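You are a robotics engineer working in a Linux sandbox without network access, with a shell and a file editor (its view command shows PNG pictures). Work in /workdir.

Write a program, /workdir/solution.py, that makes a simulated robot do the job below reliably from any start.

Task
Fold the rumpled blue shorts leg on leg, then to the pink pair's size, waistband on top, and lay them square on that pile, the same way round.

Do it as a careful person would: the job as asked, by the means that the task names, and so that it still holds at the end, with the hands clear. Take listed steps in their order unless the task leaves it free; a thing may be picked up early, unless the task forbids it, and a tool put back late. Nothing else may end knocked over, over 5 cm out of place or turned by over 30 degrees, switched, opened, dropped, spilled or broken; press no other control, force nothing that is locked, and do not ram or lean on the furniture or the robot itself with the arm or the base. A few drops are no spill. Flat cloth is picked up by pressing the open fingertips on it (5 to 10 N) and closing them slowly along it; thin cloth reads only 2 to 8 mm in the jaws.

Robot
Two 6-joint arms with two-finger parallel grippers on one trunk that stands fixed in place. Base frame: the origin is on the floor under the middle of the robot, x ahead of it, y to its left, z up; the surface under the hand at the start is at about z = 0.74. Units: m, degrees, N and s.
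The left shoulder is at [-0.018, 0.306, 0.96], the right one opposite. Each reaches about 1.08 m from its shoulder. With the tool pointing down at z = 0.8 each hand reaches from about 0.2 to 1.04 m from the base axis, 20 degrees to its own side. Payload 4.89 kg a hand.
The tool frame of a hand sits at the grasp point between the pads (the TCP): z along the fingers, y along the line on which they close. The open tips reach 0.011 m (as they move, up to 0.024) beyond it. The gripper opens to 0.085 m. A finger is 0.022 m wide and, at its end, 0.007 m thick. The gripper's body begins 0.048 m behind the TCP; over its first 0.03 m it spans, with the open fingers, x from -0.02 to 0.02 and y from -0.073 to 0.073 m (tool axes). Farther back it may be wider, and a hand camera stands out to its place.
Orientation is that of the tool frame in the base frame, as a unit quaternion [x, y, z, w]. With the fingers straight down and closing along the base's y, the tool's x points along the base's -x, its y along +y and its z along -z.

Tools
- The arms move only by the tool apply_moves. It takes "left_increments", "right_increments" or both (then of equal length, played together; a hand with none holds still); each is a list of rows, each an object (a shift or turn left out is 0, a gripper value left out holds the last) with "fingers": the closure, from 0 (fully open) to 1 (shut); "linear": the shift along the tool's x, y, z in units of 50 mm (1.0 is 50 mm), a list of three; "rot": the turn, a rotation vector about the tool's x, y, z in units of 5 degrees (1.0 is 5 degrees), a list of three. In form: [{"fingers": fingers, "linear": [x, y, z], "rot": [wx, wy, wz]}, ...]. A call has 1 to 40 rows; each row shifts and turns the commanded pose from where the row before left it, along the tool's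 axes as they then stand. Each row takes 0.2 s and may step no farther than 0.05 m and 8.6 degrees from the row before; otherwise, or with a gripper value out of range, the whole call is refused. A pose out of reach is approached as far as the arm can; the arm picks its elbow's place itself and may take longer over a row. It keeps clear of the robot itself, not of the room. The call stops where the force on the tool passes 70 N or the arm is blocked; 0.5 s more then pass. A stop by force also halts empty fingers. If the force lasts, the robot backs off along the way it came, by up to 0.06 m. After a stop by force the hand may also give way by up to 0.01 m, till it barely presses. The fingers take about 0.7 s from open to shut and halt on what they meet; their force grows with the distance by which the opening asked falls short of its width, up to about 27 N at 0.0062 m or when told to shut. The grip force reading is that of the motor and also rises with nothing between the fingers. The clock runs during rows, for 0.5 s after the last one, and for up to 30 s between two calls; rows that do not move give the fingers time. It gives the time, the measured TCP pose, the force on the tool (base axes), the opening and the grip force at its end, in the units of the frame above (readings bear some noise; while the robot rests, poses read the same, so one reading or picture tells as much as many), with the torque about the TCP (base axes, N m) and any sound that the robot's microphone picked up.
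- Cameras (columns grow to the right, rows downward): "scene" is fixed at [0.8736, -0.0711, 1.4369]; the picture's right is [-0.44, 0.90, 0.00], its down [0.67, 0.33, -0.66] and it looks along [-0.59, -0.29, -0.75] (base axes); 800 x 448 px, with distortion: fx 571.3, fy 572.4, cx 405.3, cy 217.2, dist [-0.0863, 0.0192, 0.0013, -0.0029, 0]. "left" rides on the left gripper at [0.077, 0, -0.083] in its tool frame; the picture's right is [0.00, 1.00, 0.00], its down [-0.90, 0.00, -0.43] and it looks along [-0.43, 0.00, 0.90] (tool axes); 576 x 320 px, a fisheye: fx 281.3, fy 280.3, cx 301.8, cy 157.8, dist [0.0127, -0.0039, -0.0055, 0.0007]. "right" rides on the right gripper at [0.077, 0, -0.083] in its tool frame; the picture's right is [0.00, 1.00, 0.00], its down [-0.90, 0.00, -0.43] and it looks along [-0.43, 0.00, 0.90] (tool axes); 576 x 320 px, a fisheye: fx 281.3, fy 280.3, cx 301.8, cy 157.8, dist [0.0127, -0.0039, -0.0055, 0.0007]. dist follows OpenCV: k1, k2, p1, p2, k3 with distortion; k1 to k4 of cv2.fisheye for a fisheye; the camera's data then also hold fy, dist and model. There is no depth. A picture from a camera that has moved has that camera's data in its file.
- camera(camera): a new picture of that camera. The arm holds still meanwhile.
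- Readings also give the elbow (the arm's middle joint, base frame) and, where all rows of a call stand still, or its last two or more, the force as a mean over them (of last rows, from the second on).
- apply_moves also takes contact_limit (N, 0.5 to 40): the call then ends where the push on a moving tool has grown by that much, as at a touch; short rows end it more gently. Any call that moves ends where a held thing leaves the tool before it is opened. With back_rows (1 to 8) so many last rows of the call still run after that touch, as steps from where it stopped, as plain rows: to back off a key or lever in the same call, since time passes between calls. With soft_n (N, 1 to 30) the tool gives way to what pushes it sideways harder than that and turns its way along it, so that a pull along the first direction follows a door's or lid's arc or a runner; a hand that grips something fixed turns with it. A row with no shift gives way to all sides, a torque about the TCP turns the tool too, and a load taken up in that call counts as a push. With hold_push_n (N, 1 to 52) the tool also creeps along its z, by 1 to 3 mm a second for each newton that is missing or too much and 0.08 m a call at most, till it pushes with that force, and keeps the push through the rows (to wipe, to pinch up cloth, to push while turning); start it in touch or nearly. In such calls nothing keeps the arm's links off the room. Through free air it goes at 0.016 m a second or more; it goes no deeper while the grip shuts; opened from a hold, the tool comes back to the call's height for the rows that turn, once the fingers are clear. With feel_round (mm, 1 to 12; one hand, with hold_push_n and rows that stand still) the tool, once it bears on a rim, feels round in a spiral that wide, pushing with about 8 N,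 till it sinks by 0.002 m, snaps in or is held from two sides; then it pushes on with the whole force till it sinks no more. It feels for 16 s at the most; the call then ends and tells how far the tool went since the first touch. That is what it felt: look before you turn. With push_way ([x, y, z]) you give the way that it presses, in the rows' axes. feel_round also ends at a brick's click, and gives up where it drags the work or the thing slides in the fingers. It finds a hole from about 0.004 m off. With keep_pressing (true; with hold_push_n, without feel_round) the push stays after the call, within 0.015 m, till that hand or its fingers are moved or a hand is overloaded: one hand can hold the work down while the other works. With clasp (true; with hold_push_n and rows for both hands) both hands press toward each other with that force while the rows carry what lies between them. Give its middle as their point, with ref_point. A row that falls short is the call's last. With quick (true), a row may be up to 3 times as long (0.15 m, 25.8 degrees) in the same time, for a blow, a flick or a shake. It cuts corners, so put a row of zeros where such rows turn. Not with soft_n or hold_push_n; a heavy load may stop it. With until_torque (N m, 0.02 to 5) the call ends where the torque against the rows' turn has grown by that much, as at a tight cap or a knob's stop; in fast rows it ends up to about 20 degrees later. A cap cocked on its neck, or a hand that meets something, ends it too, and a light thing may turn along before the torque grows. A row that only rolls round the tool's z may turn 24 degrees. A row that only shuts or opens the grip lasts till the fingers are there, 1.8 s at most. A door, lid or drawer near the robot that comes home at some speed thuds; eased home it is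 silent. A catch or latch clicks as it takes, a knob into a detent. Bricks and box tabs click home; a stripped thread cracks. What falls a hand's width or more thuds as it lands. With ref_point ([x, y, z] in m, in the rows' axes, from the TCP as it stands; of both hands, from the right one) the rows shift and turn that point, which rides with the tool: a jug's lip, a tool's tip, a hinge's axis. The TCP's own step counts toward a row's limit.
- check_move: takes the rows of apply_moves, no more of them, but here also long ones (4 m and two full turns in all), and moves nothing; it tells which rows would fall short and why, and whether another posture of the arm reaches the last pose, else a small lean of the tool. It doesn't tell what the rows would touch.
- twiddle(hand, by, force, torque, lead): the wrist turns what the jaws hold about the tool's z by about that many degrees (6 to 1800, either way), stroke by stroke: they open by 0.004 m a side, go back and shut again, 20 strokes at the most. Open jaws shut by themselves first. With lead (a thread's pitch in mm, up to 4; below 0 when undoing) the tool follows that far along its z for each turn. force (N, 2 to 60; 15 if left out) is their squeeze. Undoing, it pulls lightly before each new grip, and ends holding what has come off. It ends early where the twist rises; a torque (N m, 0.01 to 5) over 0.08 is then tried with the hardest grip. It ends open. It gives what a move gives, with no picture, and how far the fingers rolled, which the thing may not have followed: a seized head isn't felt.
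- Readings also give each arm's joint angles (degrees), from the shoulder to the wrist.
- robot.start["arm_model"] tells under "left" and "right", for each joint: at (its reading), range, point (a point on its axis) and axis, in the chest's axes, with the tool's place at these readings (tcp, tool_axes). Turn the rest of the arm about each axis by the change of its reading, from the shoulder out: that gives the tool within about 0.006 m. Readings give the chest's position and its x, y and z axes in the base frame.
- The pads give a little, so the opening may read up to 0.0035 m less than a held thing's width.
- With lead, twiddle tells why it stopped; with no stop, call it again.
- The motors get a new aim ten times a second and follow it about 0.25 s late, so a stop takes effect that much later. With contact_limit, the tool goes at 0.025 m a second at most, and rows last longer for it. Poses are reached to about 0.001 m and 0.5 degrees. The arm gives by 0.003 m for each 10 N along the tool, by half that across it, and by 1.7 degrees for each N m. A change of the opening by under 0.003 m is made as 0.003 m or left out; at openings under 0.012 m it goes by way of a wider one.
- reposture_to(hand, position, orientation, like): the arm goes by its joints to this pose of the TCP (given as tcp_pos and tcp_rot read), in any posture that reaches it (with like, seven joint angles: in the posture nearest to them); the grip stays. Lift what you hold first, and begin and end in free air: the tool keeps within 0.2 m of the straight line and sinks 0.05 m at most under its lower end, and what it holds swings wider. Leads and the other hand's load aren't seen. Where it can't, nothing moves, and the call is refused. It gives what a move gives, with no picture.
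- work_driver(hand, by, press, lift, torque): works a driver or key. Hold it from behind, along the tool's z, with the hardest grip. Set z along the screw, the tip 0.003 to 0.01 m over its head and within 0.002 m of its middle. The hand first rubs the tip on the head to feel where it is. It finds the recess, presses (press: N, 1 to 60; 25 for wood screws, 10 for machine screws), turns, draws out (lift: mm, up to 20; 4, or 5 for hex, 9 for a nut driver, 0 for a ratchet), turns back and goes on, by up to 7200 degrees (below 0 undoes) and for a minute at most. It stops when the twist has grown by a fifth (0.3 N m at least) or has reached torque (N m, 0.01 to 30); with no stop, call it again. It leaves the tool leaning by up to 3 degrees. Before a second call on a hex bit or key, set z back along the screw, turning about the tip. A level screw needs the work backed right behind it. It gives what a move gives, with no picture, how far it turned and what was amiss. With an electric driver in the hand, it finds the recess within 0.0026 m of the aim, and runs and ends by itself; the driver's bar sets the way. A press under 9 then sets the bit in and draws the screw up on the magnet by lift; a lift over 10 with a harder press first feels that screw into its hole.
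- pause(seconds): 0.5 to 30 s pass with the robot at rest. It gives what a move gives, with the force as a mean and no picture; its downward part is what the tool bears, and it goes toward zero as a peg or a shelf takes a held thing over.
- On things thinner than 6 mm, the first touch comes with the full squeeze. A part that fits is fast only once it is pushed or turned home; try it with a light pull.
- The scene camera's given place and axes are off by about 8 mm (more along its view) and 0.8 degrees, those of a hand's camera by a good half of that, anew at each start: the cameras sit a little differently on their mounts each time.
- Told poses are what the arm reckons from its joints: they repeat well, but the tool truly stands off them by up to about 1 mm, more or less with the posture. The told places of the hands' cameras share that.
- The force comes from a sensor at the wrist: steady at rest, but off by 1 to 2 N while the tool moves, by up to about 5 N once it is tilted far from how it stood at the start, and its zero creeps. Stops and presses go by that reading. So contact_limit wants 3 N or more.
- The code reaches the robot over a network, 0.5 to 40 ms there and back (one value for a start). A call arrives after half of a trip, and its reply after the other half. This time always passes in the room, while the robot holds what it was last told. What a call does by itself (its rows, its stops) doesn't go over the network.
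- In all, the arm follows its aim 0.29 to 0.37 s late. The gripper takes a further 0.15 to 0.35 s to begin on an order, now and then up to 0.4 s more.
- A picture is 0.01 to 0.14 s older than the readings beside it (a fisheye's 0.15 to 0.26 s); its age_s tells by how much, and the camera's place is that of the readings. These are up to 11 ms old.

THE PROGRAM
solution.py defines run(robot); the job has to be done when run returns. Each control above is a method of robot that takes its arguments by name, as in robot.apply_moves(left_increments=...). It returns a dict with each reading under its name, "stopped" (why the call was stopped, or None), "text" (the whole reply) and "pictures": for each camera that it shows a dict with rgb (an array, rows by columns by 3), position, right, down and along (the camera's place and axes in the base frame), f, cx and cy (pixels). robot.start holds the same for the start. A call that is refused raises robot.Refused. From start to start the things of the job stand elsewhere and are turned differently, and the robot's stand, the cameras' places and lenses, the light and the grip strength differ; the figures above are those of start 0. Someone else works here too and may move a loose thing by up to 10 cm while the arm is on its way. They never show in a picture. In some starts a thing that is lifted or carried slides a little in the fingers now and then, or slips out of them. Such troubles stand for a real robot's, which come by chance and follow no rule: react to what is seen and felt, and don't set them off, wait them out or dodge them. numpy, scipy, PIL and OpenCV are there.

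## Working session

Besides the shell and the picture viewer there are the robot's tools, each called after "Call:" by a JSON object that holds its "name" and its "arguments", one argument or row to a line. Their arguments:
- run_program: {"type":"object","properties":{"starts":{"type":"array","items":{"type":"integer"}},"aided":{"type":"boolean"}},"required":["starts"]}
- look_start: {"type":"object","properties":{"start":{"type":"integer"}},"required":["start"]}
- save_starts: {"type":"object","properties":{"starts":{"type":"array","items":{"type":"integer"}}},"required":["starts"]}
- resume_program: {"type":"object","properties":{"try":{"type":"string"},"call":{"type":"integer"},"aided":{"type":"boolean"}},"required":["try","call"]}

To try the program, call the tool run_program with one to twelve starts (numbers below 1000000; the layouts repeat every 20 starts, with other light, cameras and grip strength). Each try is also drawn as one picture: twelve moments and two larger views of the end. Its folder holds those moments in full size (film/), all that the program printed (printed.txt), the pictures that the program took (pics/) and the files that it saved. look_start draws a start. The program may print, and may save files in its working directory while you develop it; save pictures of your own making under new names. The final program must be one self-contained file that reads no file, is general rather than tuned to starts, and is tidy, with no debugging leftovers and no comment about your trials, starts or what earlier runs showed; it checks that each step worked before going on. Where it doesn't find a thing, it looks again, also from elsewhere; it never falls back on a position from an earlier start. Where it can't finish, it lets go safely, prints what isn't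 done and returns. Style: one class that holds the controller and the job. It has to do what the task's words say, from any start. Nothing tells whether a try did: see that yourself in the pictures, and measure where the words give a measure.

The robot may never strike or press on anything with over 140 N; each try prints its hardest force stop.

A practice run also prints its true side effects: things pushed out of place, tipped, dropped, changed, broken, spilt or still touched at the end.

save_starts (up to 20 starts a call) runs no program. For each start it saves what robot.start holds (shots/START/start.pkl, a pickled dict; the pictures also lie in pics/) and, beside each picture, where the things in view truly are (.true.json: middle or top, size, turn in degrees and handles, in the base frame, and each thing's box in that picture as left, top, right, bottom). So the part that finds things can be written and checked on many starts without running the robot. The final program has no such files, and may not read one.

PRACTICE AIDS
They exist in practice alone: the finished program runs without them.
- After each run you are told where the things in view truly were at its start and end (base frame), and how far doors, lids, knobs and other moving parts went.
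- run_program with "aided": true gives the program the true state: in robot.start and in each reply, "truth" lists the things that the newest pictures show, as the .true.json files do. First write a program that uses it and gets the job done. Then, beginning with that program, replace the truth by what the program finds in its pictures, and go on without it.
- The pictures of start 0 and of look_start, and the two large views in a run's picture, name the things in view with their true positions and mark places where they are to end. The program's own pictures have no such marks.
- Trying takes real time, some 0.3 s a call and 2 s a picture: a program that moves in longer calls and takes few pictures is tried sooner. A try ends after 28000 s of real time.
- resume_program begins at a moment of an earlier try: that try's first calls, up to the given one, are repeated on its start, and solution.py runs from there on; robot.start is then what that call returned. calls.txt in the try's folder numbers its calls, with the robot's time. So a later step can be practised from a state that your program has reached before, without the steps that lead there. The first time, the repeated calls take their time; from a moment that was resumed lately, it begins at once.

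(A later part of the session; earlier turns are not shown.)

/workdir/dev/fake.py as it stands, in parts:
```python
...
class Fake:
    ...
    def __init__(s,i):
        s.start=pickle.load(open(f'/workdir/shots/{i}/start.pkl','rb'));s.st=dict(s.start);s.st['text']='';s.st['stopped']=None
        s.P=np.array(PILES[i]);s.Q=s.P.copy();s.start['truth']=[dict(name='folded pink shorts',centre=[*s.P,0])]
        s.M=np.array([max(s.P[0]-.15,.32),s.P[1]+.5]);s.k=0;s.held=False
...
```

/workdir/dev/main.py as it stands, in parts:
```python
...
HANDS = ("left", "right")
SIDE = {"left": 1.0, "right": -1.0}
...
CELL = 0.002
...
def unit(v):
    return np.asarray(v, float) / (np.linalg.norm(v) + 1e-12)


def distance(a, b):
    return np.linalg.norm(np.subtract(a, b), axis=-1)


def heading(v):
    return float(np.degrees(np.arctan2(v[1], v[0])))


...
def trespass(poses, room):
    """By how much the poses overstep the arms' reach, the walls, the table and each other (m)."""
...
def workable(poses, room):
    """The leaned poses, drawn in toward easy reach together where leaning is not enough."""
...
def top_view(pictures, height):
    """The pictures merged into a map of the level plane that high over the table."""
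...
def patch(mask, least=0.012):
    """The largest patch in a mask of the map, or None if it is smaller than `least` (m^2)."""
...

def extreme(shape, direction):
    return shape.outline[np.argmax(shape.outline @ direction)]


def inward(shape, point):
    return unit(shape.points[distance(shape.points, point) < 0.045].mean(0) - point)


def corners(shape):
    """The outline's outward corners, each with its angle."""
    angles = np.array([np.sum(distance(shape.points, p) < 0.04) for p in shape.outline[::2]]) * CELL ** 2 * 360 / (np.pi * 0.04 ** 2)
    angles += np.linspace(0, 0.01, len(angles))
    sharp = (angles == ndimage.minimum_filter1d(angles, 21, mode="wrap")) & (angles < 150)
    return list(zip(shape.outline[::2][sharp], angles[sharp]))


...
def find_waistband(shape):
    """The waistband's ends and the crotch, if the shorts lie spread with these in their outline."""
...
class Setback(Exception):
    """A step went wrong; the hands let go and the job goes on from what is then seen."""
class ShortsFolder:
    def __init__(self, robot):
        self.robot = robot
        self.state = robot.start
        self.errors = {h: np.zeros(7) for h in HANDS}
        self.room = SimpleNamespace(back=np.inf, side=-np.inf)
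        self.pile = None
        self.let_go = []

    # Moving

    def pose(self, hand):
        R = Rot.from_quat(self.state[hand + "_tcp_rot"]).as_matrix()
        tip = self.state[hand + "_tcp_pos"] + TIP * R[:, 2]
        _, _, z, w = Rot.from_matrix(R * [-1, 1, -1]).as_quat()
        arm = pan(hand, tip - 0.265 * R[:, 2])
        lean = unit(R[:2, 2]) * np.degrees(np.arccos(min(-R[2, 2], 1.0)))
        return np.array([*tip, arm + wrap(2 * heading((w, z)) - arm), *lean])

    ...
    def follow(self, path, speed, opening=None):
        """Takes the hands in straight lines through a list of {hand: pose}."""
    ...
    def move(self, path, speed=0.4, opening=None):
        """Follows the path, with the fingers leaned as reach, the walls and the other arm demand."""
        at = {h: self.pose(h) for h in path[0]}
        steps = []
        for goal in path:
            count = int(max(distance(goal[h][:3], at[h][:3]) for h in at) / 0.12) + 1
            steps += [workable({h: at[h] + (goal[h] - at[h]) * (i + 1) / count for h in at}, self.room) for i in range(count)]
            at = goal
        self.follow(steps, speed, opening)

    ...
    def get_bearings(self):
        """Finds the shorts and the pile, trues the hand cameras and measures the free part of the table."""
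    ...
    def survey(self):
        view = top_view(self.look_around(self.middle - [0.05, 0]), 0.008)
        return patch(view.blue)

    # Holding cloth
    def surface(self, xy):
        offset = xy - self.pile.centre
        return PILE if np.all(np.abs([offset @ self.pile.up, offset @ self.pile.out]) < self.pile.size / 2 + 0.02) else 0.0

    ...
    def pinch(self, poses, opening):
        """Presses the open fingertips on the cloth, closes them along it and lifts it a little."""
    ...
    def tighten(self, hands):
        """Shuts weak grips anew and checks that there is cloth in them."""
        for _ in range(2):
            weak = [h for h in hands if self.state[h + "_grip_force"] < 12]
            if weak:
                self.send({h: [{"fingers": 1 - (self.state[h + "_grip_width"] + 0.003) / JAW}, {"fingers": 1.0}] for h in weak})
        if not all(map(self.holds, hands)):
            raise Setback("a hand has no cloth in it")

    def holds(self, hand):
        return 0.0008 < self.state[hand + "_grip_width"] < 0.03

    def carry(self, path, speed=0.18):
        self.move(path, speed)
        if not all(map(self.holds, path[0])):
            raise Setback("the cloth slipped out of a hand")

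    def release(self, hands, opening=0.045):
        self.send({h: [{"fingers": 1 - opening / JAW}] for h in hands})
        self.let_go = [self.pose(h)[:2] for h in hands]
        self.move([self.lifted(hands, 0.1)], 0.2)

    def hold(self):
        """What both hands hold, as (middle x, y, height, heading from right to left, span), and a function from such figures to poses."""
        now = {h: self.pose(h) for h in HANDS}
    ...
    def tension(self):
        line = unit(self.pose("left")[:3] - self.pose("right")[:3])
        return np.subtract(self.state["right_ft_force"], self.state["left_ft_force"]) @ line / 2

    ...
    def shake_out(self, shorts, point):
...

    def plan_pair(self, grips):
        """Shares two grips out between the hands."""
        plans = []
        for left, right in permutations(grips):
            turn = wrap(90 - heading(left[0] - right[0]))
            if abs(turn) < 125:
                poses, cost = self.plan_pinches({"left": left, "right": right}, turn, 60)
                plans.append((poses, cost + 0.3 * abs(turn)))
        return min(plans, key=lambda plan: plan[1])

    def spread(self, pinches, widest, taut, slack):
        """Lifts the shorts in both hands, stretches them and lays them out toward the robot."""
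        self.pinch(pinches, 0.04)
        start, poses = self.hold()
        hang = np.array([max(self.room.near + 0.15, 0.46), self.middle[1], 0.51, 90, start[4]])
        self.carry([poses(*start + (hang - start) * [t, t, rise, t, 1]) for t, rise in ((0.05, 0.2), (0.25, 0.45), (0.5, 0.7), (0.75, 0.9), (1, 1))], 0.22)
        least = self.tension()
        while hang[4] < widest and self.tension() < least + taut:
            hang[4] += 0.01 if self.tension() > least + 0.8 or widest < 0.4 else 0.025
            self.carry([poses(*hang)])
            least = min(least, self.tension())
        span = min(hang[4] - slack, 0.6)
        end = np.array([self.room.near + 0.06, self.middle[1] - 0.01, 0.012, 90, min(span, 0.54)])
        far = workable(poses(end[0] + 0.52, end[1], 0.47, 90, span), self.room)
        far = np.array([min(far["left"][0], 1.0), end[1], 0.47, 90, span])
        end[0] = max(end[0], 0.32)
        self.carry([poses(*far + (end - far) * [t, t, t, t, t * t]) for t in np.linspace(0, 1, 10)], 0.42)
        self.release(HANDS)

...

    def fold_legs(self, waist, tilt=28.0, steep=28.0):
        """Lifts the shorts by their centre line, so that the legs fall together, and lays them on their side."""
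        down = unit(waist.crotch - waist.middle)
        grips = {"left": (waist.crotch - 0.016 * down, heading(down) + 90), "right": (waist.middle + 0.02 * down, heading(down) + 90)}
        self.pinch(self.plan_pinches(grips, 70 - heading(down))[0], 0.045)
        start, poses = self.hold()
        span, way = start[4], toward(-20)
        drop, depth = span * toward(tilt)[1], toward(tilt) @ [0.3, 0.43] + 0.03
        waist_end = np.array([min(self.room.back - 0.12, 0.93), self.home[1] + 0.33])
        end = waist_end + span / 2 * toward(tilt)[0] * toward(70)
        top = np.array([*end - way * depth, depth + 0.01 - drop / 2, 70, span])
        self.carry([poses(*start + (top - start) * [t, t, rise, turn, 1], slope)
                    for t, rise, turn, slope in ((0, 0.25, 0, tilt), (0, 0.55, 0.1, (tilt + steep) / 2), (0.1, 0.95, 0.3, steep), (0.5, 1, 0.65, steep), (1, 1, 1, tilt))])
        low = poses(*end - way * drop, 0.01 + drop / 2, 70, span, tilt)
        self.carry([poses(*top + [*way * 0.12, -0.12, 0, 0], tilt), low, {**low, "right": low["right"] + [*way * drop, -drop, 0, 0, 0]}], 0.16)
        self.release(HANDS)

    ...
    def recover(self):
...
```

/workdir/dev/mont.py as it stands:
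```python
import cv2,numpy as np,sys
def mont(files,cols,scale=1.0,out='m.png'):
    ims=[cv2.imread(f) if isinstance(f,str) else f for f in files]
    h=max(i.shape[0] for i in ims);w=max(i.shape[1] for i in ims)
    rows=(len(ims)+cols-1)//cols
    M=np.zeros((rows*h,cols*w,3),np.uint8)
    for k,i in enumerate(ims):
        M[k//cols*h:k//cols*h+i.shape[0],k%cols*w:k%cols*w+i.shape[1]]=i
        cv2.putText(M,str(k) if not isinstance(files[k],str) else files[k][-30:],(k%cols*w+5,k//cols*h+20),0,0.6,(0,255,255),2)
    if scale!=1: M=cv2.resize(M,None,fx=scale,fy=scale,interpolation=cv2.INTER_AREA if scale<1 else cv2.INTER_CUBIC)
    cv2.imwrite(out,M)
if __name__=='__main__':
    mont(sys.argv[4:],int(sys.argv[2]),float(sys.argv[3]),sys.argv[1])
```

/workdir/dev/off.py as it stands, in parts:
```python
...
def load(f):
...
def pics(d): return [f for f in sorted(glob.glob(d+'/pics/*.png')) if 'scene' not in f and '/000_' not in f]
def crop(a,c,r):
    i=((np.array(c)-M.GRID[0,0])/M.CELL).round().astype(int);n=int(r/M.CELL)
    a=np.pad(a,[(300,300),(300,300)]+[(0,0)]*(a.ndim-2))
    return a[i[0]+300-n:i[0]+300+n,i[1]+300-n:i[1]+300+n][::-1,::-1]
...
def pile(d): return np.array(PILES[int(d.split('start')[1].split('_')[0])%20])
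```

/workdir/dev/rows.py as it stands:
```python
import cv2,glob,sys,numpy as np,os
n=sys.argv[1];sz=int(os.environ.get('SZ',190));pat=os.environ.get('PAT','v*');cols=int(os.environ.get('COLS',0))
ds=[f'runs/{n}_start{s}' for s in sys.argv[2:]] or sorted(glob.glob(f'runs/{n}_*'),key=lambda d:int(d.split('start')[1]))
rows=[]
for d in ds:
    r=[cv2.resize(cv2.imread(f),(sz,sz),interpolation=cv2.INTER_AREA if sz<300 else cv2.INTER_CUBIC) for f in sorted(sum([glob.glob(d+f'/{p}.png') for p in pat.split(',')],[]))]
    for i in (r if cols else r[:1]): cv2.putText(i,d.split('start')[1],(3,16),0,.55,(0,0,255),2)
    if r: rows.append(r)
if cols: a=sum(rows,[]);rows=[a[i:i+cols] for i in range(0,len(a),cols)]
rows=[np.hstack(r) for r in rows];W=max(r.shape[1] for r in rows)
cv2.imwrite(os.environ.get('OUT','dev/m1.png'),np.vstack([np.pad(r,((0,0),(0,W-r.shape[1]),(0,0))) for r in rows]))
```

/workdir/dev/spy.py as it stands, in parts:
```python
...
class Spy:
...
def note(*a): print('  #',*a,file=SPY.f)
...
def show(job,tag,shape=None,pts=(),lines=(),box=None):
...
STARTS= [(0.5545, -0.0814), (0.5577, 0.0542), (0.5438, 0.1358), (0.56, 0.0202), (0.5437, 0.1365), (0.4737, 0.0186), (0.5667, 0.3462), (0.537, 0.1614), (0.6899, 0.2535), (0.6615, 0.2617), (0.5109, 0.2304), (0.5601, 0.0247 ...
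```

View /workdir/dev/m1.png

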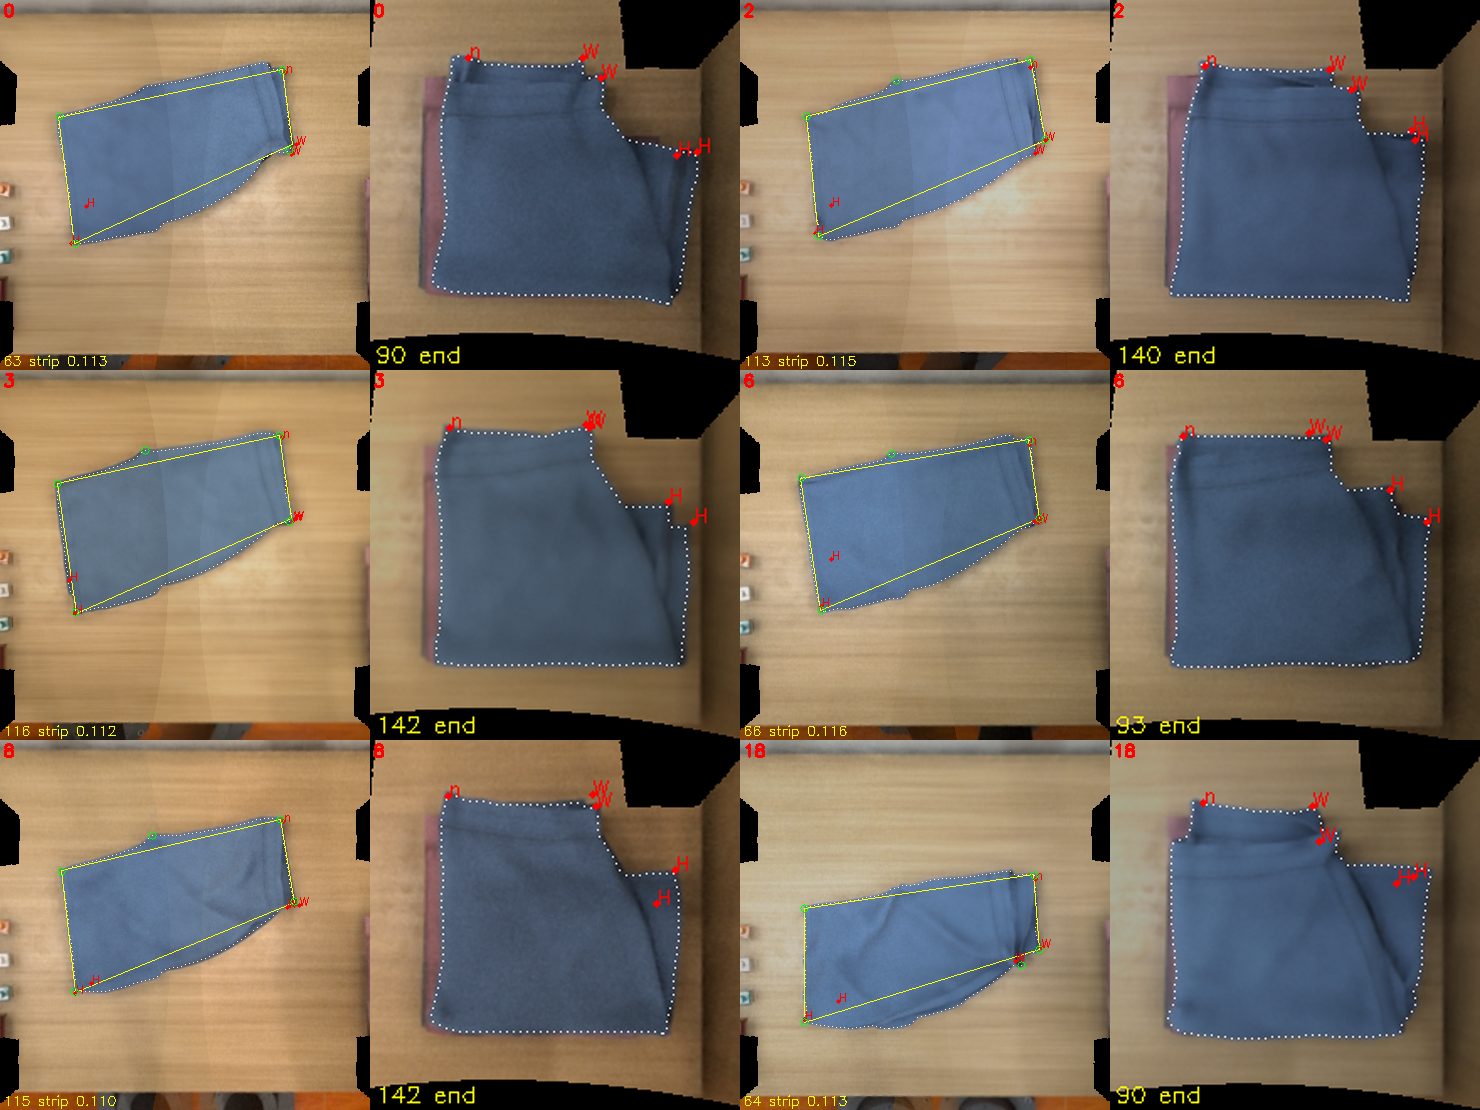

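```bash
cd /workdir && ls runs/025_start16 | head -20; grep -nE '^ *(106|117)\b' runs/025_start16/calls.txt | cut -c1-900; sed -n 1,5p runs/025_start16/calls.txt | cut -c1-300; python3 - <<'E'
import pickle
s=pickle.load(open('/workdir/shots/0/start.pkl','rb'))
print([k for k in s])
m=s['arm_model']['right'];print(m if len(str(m))<1500 else str(m)[:1500])
E
```

```text
calls.txt
film
film.png
log.txt
pics
printed.txt
solution.py
v023_heap.png
v045_heap.png
v070_heap.png
v086_heap.png
v102_heap.png
v113_heap.png
v124_heap.png
v139_heap.png
v153_waist.png
106:106 194.2 s apply_moves
117:117 211.5 s apply_moves
1 2.6 s apply_moves
2 3.6 s pause
3 3.6 s camera
4 3.7 s camera
5 6.4 s apply_moves
['stopped', 'text', 'time', 'left_tcp_pos', 'left_tcp_rot', 'left_ft_force', 'left_ft_torque', 'left_grip_width', 'left_grip_force', 'left_joint angles', 'left_elbow', 'right_tcp_pos', 'right_tcp_rot', 'right_ft_force', 'right_ft_torque', 'right_grip_width', 'right_grip_force', 'right_joint angles', 'right_elbow', 'chest position', 'chest axes', 'pictures', 'arm_model']
{'at': [-29.04, -12.35, 0.0, 122.47, 110.01, 89.93, -29.17], 'range': [[-170.0, 170.0], [-95.0, 112.0], [0.0, 0.0], [2.0, 164.0], [-66.0, 273.0], [-170.0, 170.0], [-175.0, 175.0]], 'point': [[0.06, -0.42, 0.0], [0.127, -0.2994, 0.0], [0.127, -0.2994, 0.0], [-0.0161, -0.3698, 0.4152], [0.3057, -0.5484, 0.2803], [0.3674, -0.4374, 0.2803], [0.4547, -0.4858, 0.1801]], 'axis': [[0.0, 0.0, 1.0], [0.4854, 0.8743, 0.0], [0.0, 0.0, 0.0], [0.4854, 0.8743, 0.0], [-0.4854, -0.8743, 0.0], [-0.8743, 0.4854, 0.0019], [-0.0011, 0.0019, -1.0]], 'slides': [False, False, False, False, False, False, False], 'tcp': [0.4545, -0.4855, 0.0381], 'tool_axes': [[-1.0, -0.0023, 0.0011], [-0.0023, 1.0, 0.0019], [-0.0011, 0.0019, -1.0]]}
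```

View /workdir/runs/025_start18/film.png

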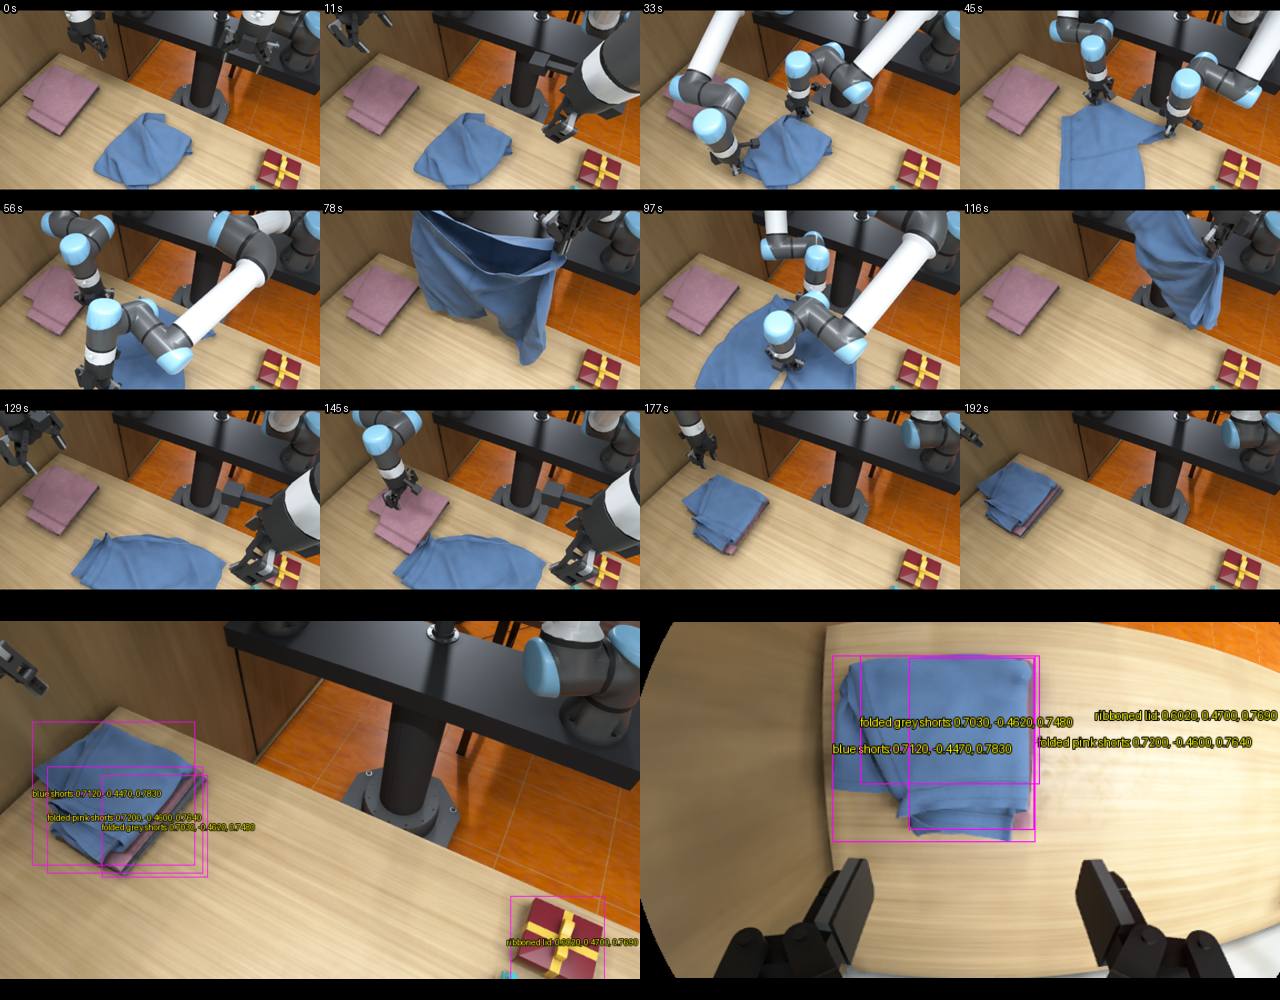

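```bash
cd /workdir && cat > dev/holds.py <<'E'
import glob,sys,re,numpy as np
for d in sorted(glob.glob(f'runs/{sys.argv[1]}_*'),key=lambda d:int(d.split('start')[1])):
    out=[];cur=None
    for l in open(d+'/log.txt'):
        if '# STATE' in l: cur=[l.split()[3],[]];out.append(cur)
        m=re.findall(r'\| [lr] \[([^\]]*)\] F\[([^\]]*)\] w([\d.]+) g(\d+)',l)
        if len(m)==2 and cur and all(float(k[2])<20 for k in m):
            p=[np.array(eval(k[0])) for k in m];F=[np.array(eval(k[1])) for k in m];u=(p[0]-p[1])/np.linalg.norm(p[0]-p[1])
            cur[1].append((float(m[0][2]),float(m[1][2]),np.linalg.norm(p[0]-p[1]),(F[1]-F[0])@u/2))
    print(d[9:],*[f"| {n} w{h[-2][0]},{h[-2][1]} s{h[0][2]:.3f}>{h[-2][2]:.3f} T{h[-2][3]:.1f}" for n,h in out if n in sys.argv[2:] and len(h)>1])
E
python3 dev/holds.py 025 waist flat strip;  SZ=370 PAT='v*flat' COLS=4 python3 dev/rows.py 025
```

```text
start0 | waist w4.7,2.9 s0.316>0.329 T7.9 | flat w4.3,4.0 s0.246>0.246 T1.3 | strip w4.7,7.2 s0.210>0.226 T9.6
start1 | waist w2.8,2.8 s0.309>0.318 T5.8 | flat w3.7,3.9 s0.225>0.224 T2.8 | waist w3.2,1.6 s0.350>0.348 T0.7
start2 | waist w2.7,10.1 s0.323>0.331 T2.4 | flat w4.7,4.7 s0.237>0.237 T2.1 | strip w8.2,7.4 s0.207>0.220 T9.0
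start3 | waist w2.0,8.1 s0.324>0.334 T2.0 | waist w3.5,2.9 s0.316>0.326 T2.0 | flat w4.3,4.1 s0.245>0.244 T0.7 | strip w6.1,6.7 s0.207>0.222 T9.9
start5 | waist w3.6,2.6 s0.268>0.277 T2.3
start6 | waist w2.9,4.4 s0.319>0.336 T6.3 | flat w4.4,3.6 s0.237>0.237 T2.0 | strip w7.2,6.5 s0.209>0.209 T11.2
start7 | waist w6.6,4.6 s0.322>0.330 T2.2 | flat w3.2,4.9 s0.232>0.232 T1.1 | strip w6.6,3.5 s0.216>0.222 T14.6
start8 | waist w2.9,5.3 s0.315>0.324 T3.1 | flat w3.5,5.3 s0.234>0.233 T1.1 | strip w6.8,6.8 s0.200>0.212 T6.3
start13 | waist w3.2,2.9 s0.323>0.342 T4.3 | flat w3.2,4.8 s0.230>0.226 T0.2
start14 | waist w8.4,3.1 s0.308>0.327 T1.8 | flat w4.5,3.6 s0.238>0.240 T1.0
start16 | waist w10.9,3.2 s0.284>0.313 T2.8
start18 | waist w2.7,2.4 s0.313>0.332 T4.0 | flat w3.7,2.7 s0.227>0.226 T1.8 | strip w6.8,6.8 s0.205>0.220 T5.7
```

View /workdir/dev/m1.png

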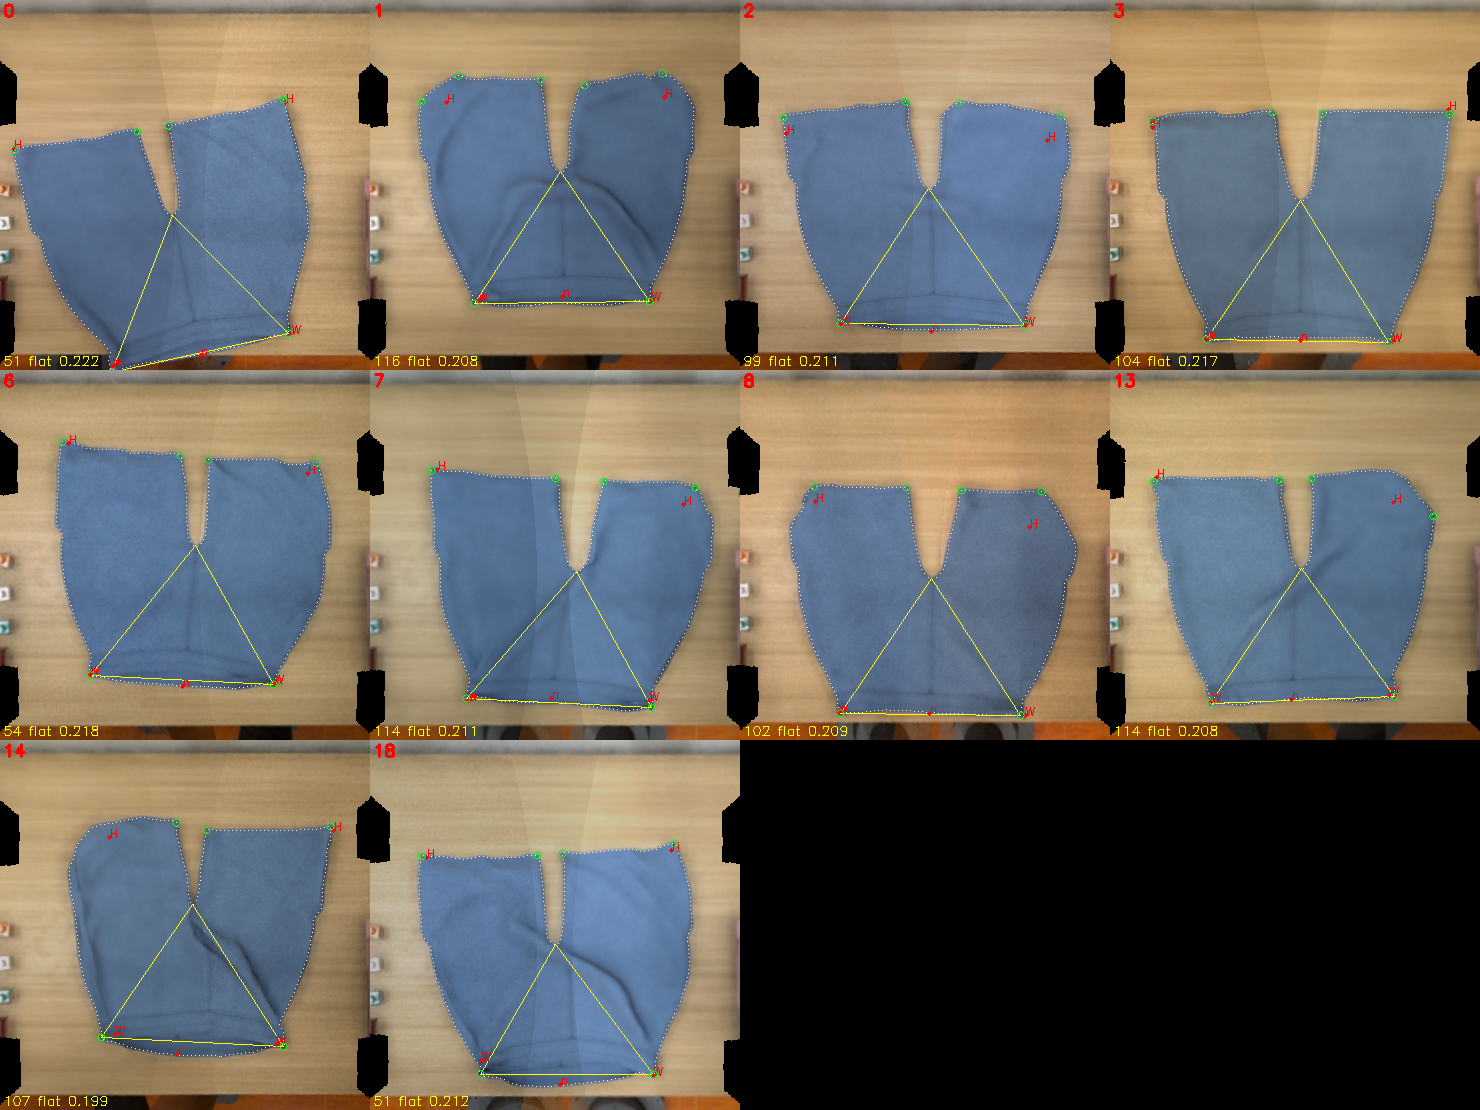

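```bash
cd /workdir && grep -E '^\[(4[2-9]) ' runs/025_start0/log.txt | cut -c1-170; grep -E '^\[(6[4-9]|7[0-9]|8[0-9]) ' runs/025_start0/log.txt | grep -v camera | cut -c1-170
```

```text
[42 t=78 r=370] left=15 right=15 | l [0.769, -0.3, 0.783] F[-1.5, -2.1, -1.3] w4.7 g27 | r [0.515, -0.488, 0.783] F[1.4, 1.1, -0.8] w2.9 g26
[43 t=82 r=407] left=18 right=18 | l [0.458, -0.087, 1.271] F[0.2, -3.4, -1.3] w4.7 g27 | r [0.459, -0.412, 1.274] F[0.3, 2.9, -1.6] w2.9 g26
[44 t=83 r=411] left=1 right=1 | l [0.46, -0.085, 1.274] F[0.1, -8.0, -1.0] w4.7 g27 | r [0.46, -0.414, 1.273] F[0.3, 7.9, -1.4] w2.9 g27
[45 t=88 r=445] left=18 right=18 quick=True | l [0.363, -0.094, 0.779] F[1.7, -15.3, 4.0] w4.7 g27 | r [0.365, -0.428, 0.775] F[-0.4, 15.1, 1.0] w2.9 g26
[46 t=90 r=464] left=1 right=1 | l [0.364, -0.097, 0.783] F[-0.2, 0.2, 0.1] w44.3 g0 | r [0.366, -0.426, 0.775] F[0.4, 0.4, -0.3] w44.3 g0
[47 t=92 r=472] left=3 right=3 | l [0.364, -0.092, 0.874] F[0.4, 0.1, -0.7] w44.3 g0 | r [0.364, -0.43, 0.874] F[0.2, 0.1, -0.5] w44.3 g0
[48 t=96 r=480] left=16 right=16 quick=True | l [0.594, -0.018, 1.18] F[-0.4, -0.5, -0.5] w85.0 g0 | r [0.594, -0.485, 1.18] F[0.8, -0.1, -0.4] w85.3 g0
[49 t=97 r=482] seconds=0.5
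[64 t=132 r=766] right=8 quick=True | r [0.575, -0.688, 1.139] F[-0.1, 0.3, -0.6] w85.3 g0
[65 t=133 r=766] seconds=0.5
[67 t=136 r=771] right=9 quick=True | r [0.517, -0.712, 0.876] F[0.1, -0.2, -0.3] w85.3 g0
[68 t=139 r=773] right=5 | r [0.517, -0.714, 0.784] F[0.0, -0.2, 0.0] w85.3 g0
[69 t=141 r=776] right=5 hold_push_n=16 | r [0.516, -0.715, 0.78] F[-2.3, 2.4, 16.7] w85.7 g1
[70 t=145 r=787] right=18 hold_push_n=16 | r [0.519, -0.47, 0.78] F[-0.1, -9.6, 16.0] w86.0 g1
[71 t=146 r=791] right=3 | r [0.517, -0.466, 0.873] F[0.2, -0.6, -0.3] w85.3 g0
[72 t=148 r=793] right=9 quick=True | r [0.574, -0.449, 1.141] F[0.1, -0.1, -0.6] w85.3 g0
[73 t=150 r=794] seconds=0.5
[75 t=153 r=798] left=8 right=8 quick=True | l [0.802, -0.185, 0.864] F[0.4, -1.1, -0.2] w65.2 g0 | r [0.596, -0.221, 0.863] F[1.6, -0.4, 0.7] w65.2 g0
[76 t=154 r=805] left=5 right=5 | l [0.802, -0.186, 0.764] F[0.4, -1.0, 1.6] w65.2 g0 | r [0.596, -0.219, 0.765] F[1.3, -0.9, 5.0] w65.5 g0
[77 t=156 r=814] left=4 hold_push_n=7 | l [0.802, -0.187, 0.764] F[-1.1, -1.0, 6.7] w65.5 g2
[78 t=161 r=864] left=18 right=18 | l [0.8, -0.186, 0.786] F[-1.1, -1.6, -1.1] w8.3 g23 | r [0.593, -0.22, 0.788] F[2.7, 0.5, 1.7] w7.2 g24
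[79 t=169 r=932] left=30 right=30 | l [0.692, -0.395, 1.081] F[0.2, -10.9, -3.7] w4.7 g26 | r [0.701, -0.621, 1.091] F[0.0, 8.5, -1.0] w7.2 g24
[80 t=173 r=974] left=18 right=18 | l [0.422, -0.41, 0.814] F[3.6, -13.9, 3.5] w5.0 g27 | r [0.422, -0.627, 0.811] F[3.6, 14.7, 7.7] w7.9 g26
[81 t=176 r=1011] left=1 right=1 | l [0.423, -0.413, 0.818] F[0.3, -0.2, 0.0] w50.0 g0 | r [0.422, -0.624, 0.814] F[-0.2, -0.4, 0.1] w50.4 g0
[82 t=179 r=1023] left=3 right=3 | l [0.422, -0.409, 0.909] F[0.4, -0.2, -0.4] w50.0 g0 | r [0.422, -0.628, 0.908] F[0.6, -0.2, -0.2] w50.4 g0
[83 t=182 r=1025] left=14 quick=True | l [0.45, 0.3, 1.162] F[0.2, -0.7, 0.2] w85.3 g0
[84 t=186 r=1028] right=15 quick=True | r [0.515, -0.307, 0.88] F[-0.8, -0.1, 1.1] w85.3 g0
[85 t=187 r=1030] right=4 | r [0.517, -0.307, 0.762] F[-0.6, 0.6, 1.2] w85.3 g0
[86 t=192 r=1057] right=24 | r [0.514, -0.584, 0.762] F[-0.9, 5.3, 3.1] w85.3 g0
[87 t=194 r=1059] right=5 | r [0.512, -0.535, 0.91] F[-0.7, 0.3, 0.3] w85.3 g0
[88 t=197 r=1061] right=9 quick=True | r [0.576, -0.687, 1.141] F[-0.1, 0.7, -0.6] w85.3 g0
[89 t=198 r=1062] seconds=0.5
```

```bash
cd /workdir && cat >> dev/off.py <<'E'
def surveys(d):
    """(call number, tag, files) for each shown view"""
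    P=pics(d);calls=[int(l[1:l.index(']')]) for l in open(d+'/log.txt') if '] camera' in l and 'scene' not in l]
    F=dict(zip(calls,P))
    for f in sorted(glob.glob(d+'/v*.png')):
        n=int(f.split('/v')[-1][:3]);yield n,f.split('_')[-1][:-4],[F[k] for k in (n-1,n) if k in F]
E
cat > /tmp/a.py <<'E'
import sys;sys.path.insert(0,'/workdir/dev')
from off import *
from mont import mont
from scipy import ndimage
ims=[]
for d in sorted(glob.glob('runs/025_*'),key=lambda d:int(d.split('start')[1])):
  for n,tag,fs in surveys(d):
    if tag!='flat': continue
    v=M.top_view([load(f) for f in fs],.008);s=M.patch(v.blue)
    g=cv2.GaussianBlur(np.log(v.rgb.sum(2)+15),(0,0),1.5)
    bh=(ndimage.grey_closing(g,11)-g)*ndimage.minimum_filter(s.mask,11)
    print(d[14:],n,[round((bh>t).sum()*.04) for t in (.06,.09,.12,.15)])
    ims.append(cv2.cvtColor(np.clip(crop(bh*1200+s.mask*20,s.centre,.33),0,255).astype(np.uint8),8))
mont(ims,5,.9,'dev/m1.png')
E
python3 /tmp/a.py
```

```text
0 51 [52, 21, 11, 4]
1 116 [113, 53, 29, 17]
2 99 [20, 5, 2, 0]
3 104 [10, 1, 0, 0]
6 54 [34, 8, 3, 1]
7 114 [51, 18, 6, 1]
8 102 [22, 4, 1, 0]
13 114 [44, 15, 3, 0]
14 107 [117, 76, 55, 42]
18 51 [100, 60, 42, 30]
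```

View /workdir/dev/m1.png

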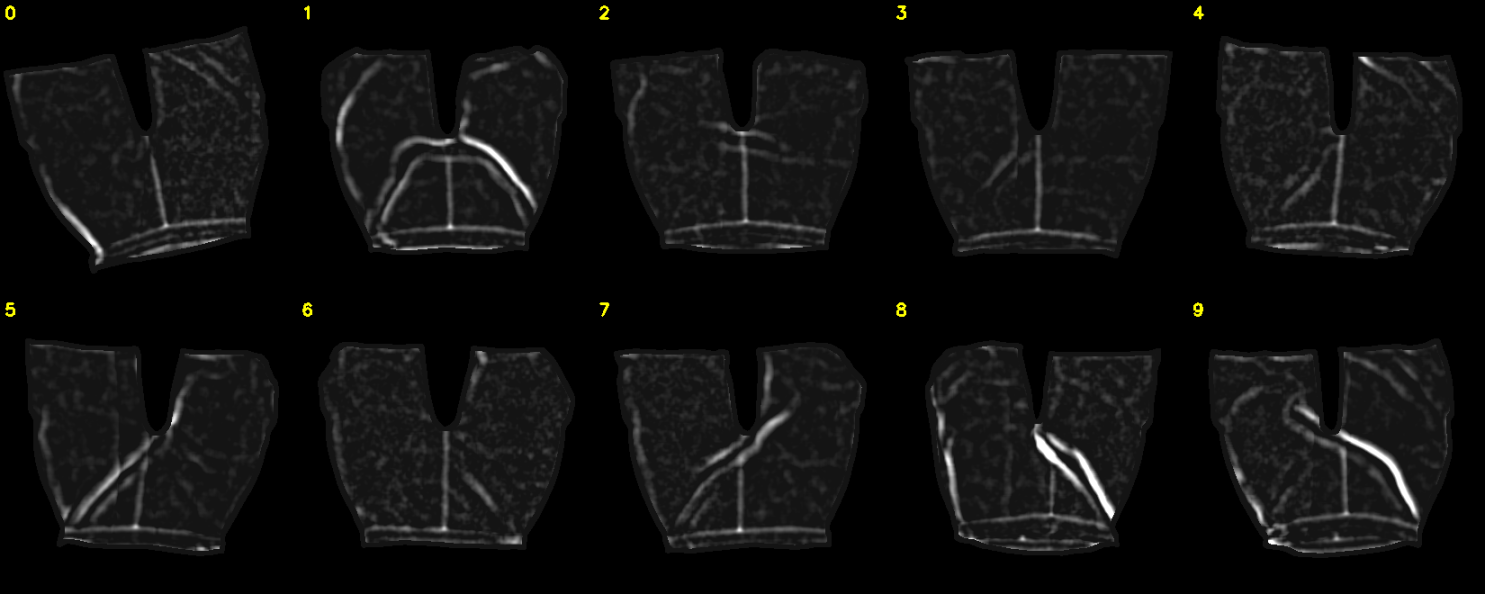

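```bash
cd /workdir && python3 - <<'E'
s=open('dev/main.py').read()
a=s.index('    def spread(');b=s.index('    def fold_legs')
s=s[:a]+'''    def spread(self, pinches, widest, slack, sweep, speed=0.42):
        """Lifts the shorts in both hands, stretches them and lays them out toward the robot."""
        self.pinch(pinches, 0.04)
        start, poses = self.hold()
        y = self.middle[1] - (0.05 if slack else 0.015)
        hang = np.array([max(self.room.near + 0.15, 0.46), y, 0.53, 90, start[4] - 0.005])
        self.carry([poses(*start + (hang - start) * [t, t, rise, t, 1]) for t, rise in ((0.05, 0.2), (0.25, 0.45), (0.5, 0.7), (0.75, 0.9), (1, 1))], 0.22)
        while hang[4] < widest and self.tension() < 2.2:
            hang[4] += 0.025 if slack and self.tension() < 1.0 else 0.007
            self.carry([poses(*hang)])
        span = min(hang[4] - slack - 0.0008 * self.tension(), 0.6)
        near = max(self.room.near + 0.05, 0.32)
        far = min(workable(poses(near + 0.54, y, 0.5, 90, span), self.room)["left"][0], 1.0)
        self.carry([poses(far + (near - far) * t, y, height, 90, span - max(span - 0.52, 0) * t * t) for t, height in sweep], speed)
        self.release(HANDS)

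    def corner_grip(self, shorts, point, angle):
        """A sharp corner is pinched from both its edges, a blunt one across its edge; each miss moves the grip inward."""
        way = inward(shorts, point)
        if (angle < 115) == (self.misses % 2 == 0):
            return point + (0.022 + 0.006 * self.misses) * way, heading(way) + 90
        return point + (0.016 + 0.006 * self.misses) * way, heading(way)

    def open_out(self, shorts):
        """Spreads the shorts by two far-apart corners other than the pair last held."""
        def merit(pair):
            (a, angle_a), (b, angle_b) = pair
            again = len(self.let_go) == 2 and all(distance(self.let_go, p).min() < 0.12 for p in (a, b))
            return distance(a, b) - 0.002 * (max(angle_a, 95) + max(angle_b, 95)) - again

        for pair in sorted(combinations(corners(shorts), 2), key=merit, reverse=True)[:5]:
            poses, cost = self.plan_pair([self.corner_grip(shorts, *corner) for corner in pair], 60)
            if trespass(poses, self.room).max() < 0.008:
                return self.spread(poses, 0.66, 0.015, ((0, 0.49), (0.5, 0.25), (1, 0.012)))
        self.shake_out(shorts, min(corners(shorts), key=lambda corner: corner[1])[0])

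    def lay_flat(self, waist, grip=0, sweep=((0, 0.49), (1, 0.012)), speed=0.42):
        grips = []
        for end in waist.ends:
            along = unit(waist.middle - end)
            grips.append([(end + 0.022 * along + 0.012 * waist.down, heading(waist.down)),
                          (end + 0.016 * along + 0.016 * waist.down, heading(waist.down - along)),
                          (end + 0.010 * along + 0.016 * waist.down, heading(along))][grip])
        self.spread(self.plan_pair(grips, 30)[0], 0.365, 0.0, sweep, speed)

'''+s[b:]
s=s.replace("def plan_pair(self, grips):","def plan_pair(self, grips, free):").replace('"right": right}, turn, 60)','"right": right}, turn, free)')
s=s.replace("        self.let_go = []\n\n    # Moving","        self.let_go = []\n        self.misses = 0\n\n    # Moving")
s=s.replace('''        if not all(map(self.holds, hands)):
            raise Setback("a hand has no cloth in it")
''','''        if not all(map(self.holds, hands)):
            self.misses += 1
            raise Setback("a hand has no cloth in it")
        self.misses = 0
''')
s=s.replace('''    def release(self, hands, opening=0.045):
''','''    def release(self, hands, opening=0.045):
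        """Lets go, after easing any stretch that would make the cloth spring."""
        if len(hands) == 2 and self.tension() > 1.5:
            now = {h: self.pose(h) for h in hands}
            ease = unit(now["left"][:3] - now["right"][:3]) * min(0.0005 * self.tension(), 0.008)
            self.follow([{h: now[h] - [*SIDE[h] * ease, 0, 0, 0] for h in hands}], 0.1)
''')
s=s.replace('''def extreme(''','''def creased(view, shape):
    """The area of the shadows that creases cast on the cloth (cm^2)."""
    grey = cv2.GaussianBlur(np.log(view.rgb.sum(2) + 15), (0, 0), 1.5)
    return np.sum((ndimage.grey_closing(grey, 11) - grey > 0.09) & ndimage.minimum_filter(shape.mask, 11)) * (100 * CELL) ** 2


def extreme(''')
s=s.replace('''        return patch(view.blue)
''','''        shorts = patch(view.blue)
        shorts.creases = creased(view, shorts)
        return shorts
''')
s=s.replace("self.pile.size / 2 + 0.02) else","self.pile.size / 2 + 0.01) else")
open('dev/main.py','w').write(s)
E
cat > dev/t_lay.py <<'E'
def layout(robot): return int(np.argmin(distance(STARTS,robot.start['left_tcp_pos'][:2])))
V=[(((0,.51),(1,.012)),.42),(((0,.51),(1,.012)),.72),(((0,.53),(.05,.45),(.25,.41),(1,.012)),.42),
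   (((0,.53),(0,.48),(.25,.41),(1,.012)),.2),(((.15,.53),(0,.42),(.2,.38),(1,.012)),.6),(((0,.53),(.3,.44),(1,.012)),.6)]
def run(robot):
    robot=Spy(robot);j=ShortsFolder(robot);L=layout(robot);L=[0,1,2,3,5,6,7,9,12,13,16,18].index(L)
    try:
        j.get_bearings();note({h:(m*1000).round(1).tolist() for h,m in j.errors.items()})
        k=0;last=''
        while True:
          try:
            s=j.survey();w=find_waistband(s);t=robot.truth
            tuck=[round(1000*distance(s.outline,p[:2]).min()) for p in t['own_corners'][:2]]
            if last: note('RES',last,'area %.3f'%s.area,'tuck',*tuck,'crease',round(s.creases),'bulge',round(-1000*((s.outline-w.middle)@w.down).min()) if w else 99)
            show(j,f'{last or "open"} {s.area:.3f} c{s.creases:.0f}',None,[],[])
            if robot.t>300: break
            last=''
            if w:
                v,g=(k+L)%6,(k+L//2+k//6+L//6)%3;k+=1
                j.lay_flat(w,g,*V[v]);last=f'V{v}G{g}'
            else: j.open_out(s)
          except Setback as e:
            note('SETBACK',e,robot.state_joints() if 0 else [j.state[h+'_joint angles'] for h in HANDS]);j.recover()
    except Exception: note(_tb.format_exc())
E
cat dev/main.py dev/spy.py dev/t_lay.py > solution.py
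sed -i "s/s.start\['truth'\]=\[dict(name='folded pink shorts',centre=\[\*s.P,0\])\]/s.start['truth']=[dict(name='folded pink shorts',centre=[*s.P,0]),dict(name='blue shorts',own_corners=[[.5,0,.74]]*4,neck=[.5,0,.74],top_z=.8)]/" dev/fake.py; python3 dev/fake.py 0 | cut -c1-150
```

```text
0     T [[0.5, 0, 0.74], [0.5, 0, 0.74], [0.5, 0, 0.74], [0.5, 0, 0.74]] [0.5, 0, 0.74] None top 0.8 None
   # {'left': [-5.2, 6.1, 2.6, -3.3, -3.2, 0.4, 0.8], 'right': [-0.6, 2.7, 1.4, -2.0, -1.0, 0.3, 3.9]}
   # RES V0G0 area 0.227 tuck 38 38 crease 0 bulge 2
   # RES V1G1 area 0.111 tuck 254 254 crease 0 bulge 99
```

```bash
cd /workdir && python3 - <<'E'
s=open('dev/main.py').read()
s=s.replace('''        steps = []
        for goal in path:
            count = int(max(distance(goal[h][:3], at[h][:3]) for h in at) / 0.12) + 1''','''        steps, stride = [], 0.2 * speed * max(int(0.62 / speed), 1)
        for goal in path:
            count = int(max(distance(goal[h][:3], at[h][:3]) for h in at) / stride) + 1''')
open('dev/main.py','w').write(s)
E
cat dev/main.py dev/spy.py dev/t_lay.py > solution.py; python3 dev/fake.py 18 | cut -c1-150
```

```text
18     T [[0.5, 0, 0.74], [0.5, 0, 0.74], [0.5, 0, 0.74], [0.5, 0, 0.74]] [0.5, 0, 0.74] None top 0.8 None
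   # {'left': [-1.9, 7.4, 3.1, -4.1, -1.3, -1.0, 4.3], 'right': [0.1, 1.7, 1.4, -1.7, -0.1, -2.2, 7.1]}
   # RES V5G0 area 0.227 tuck 74 74 crease 0 bulge 4
   # RES V0G1 area 0.111 tuck 138 138 crease 0 bulge 99
```

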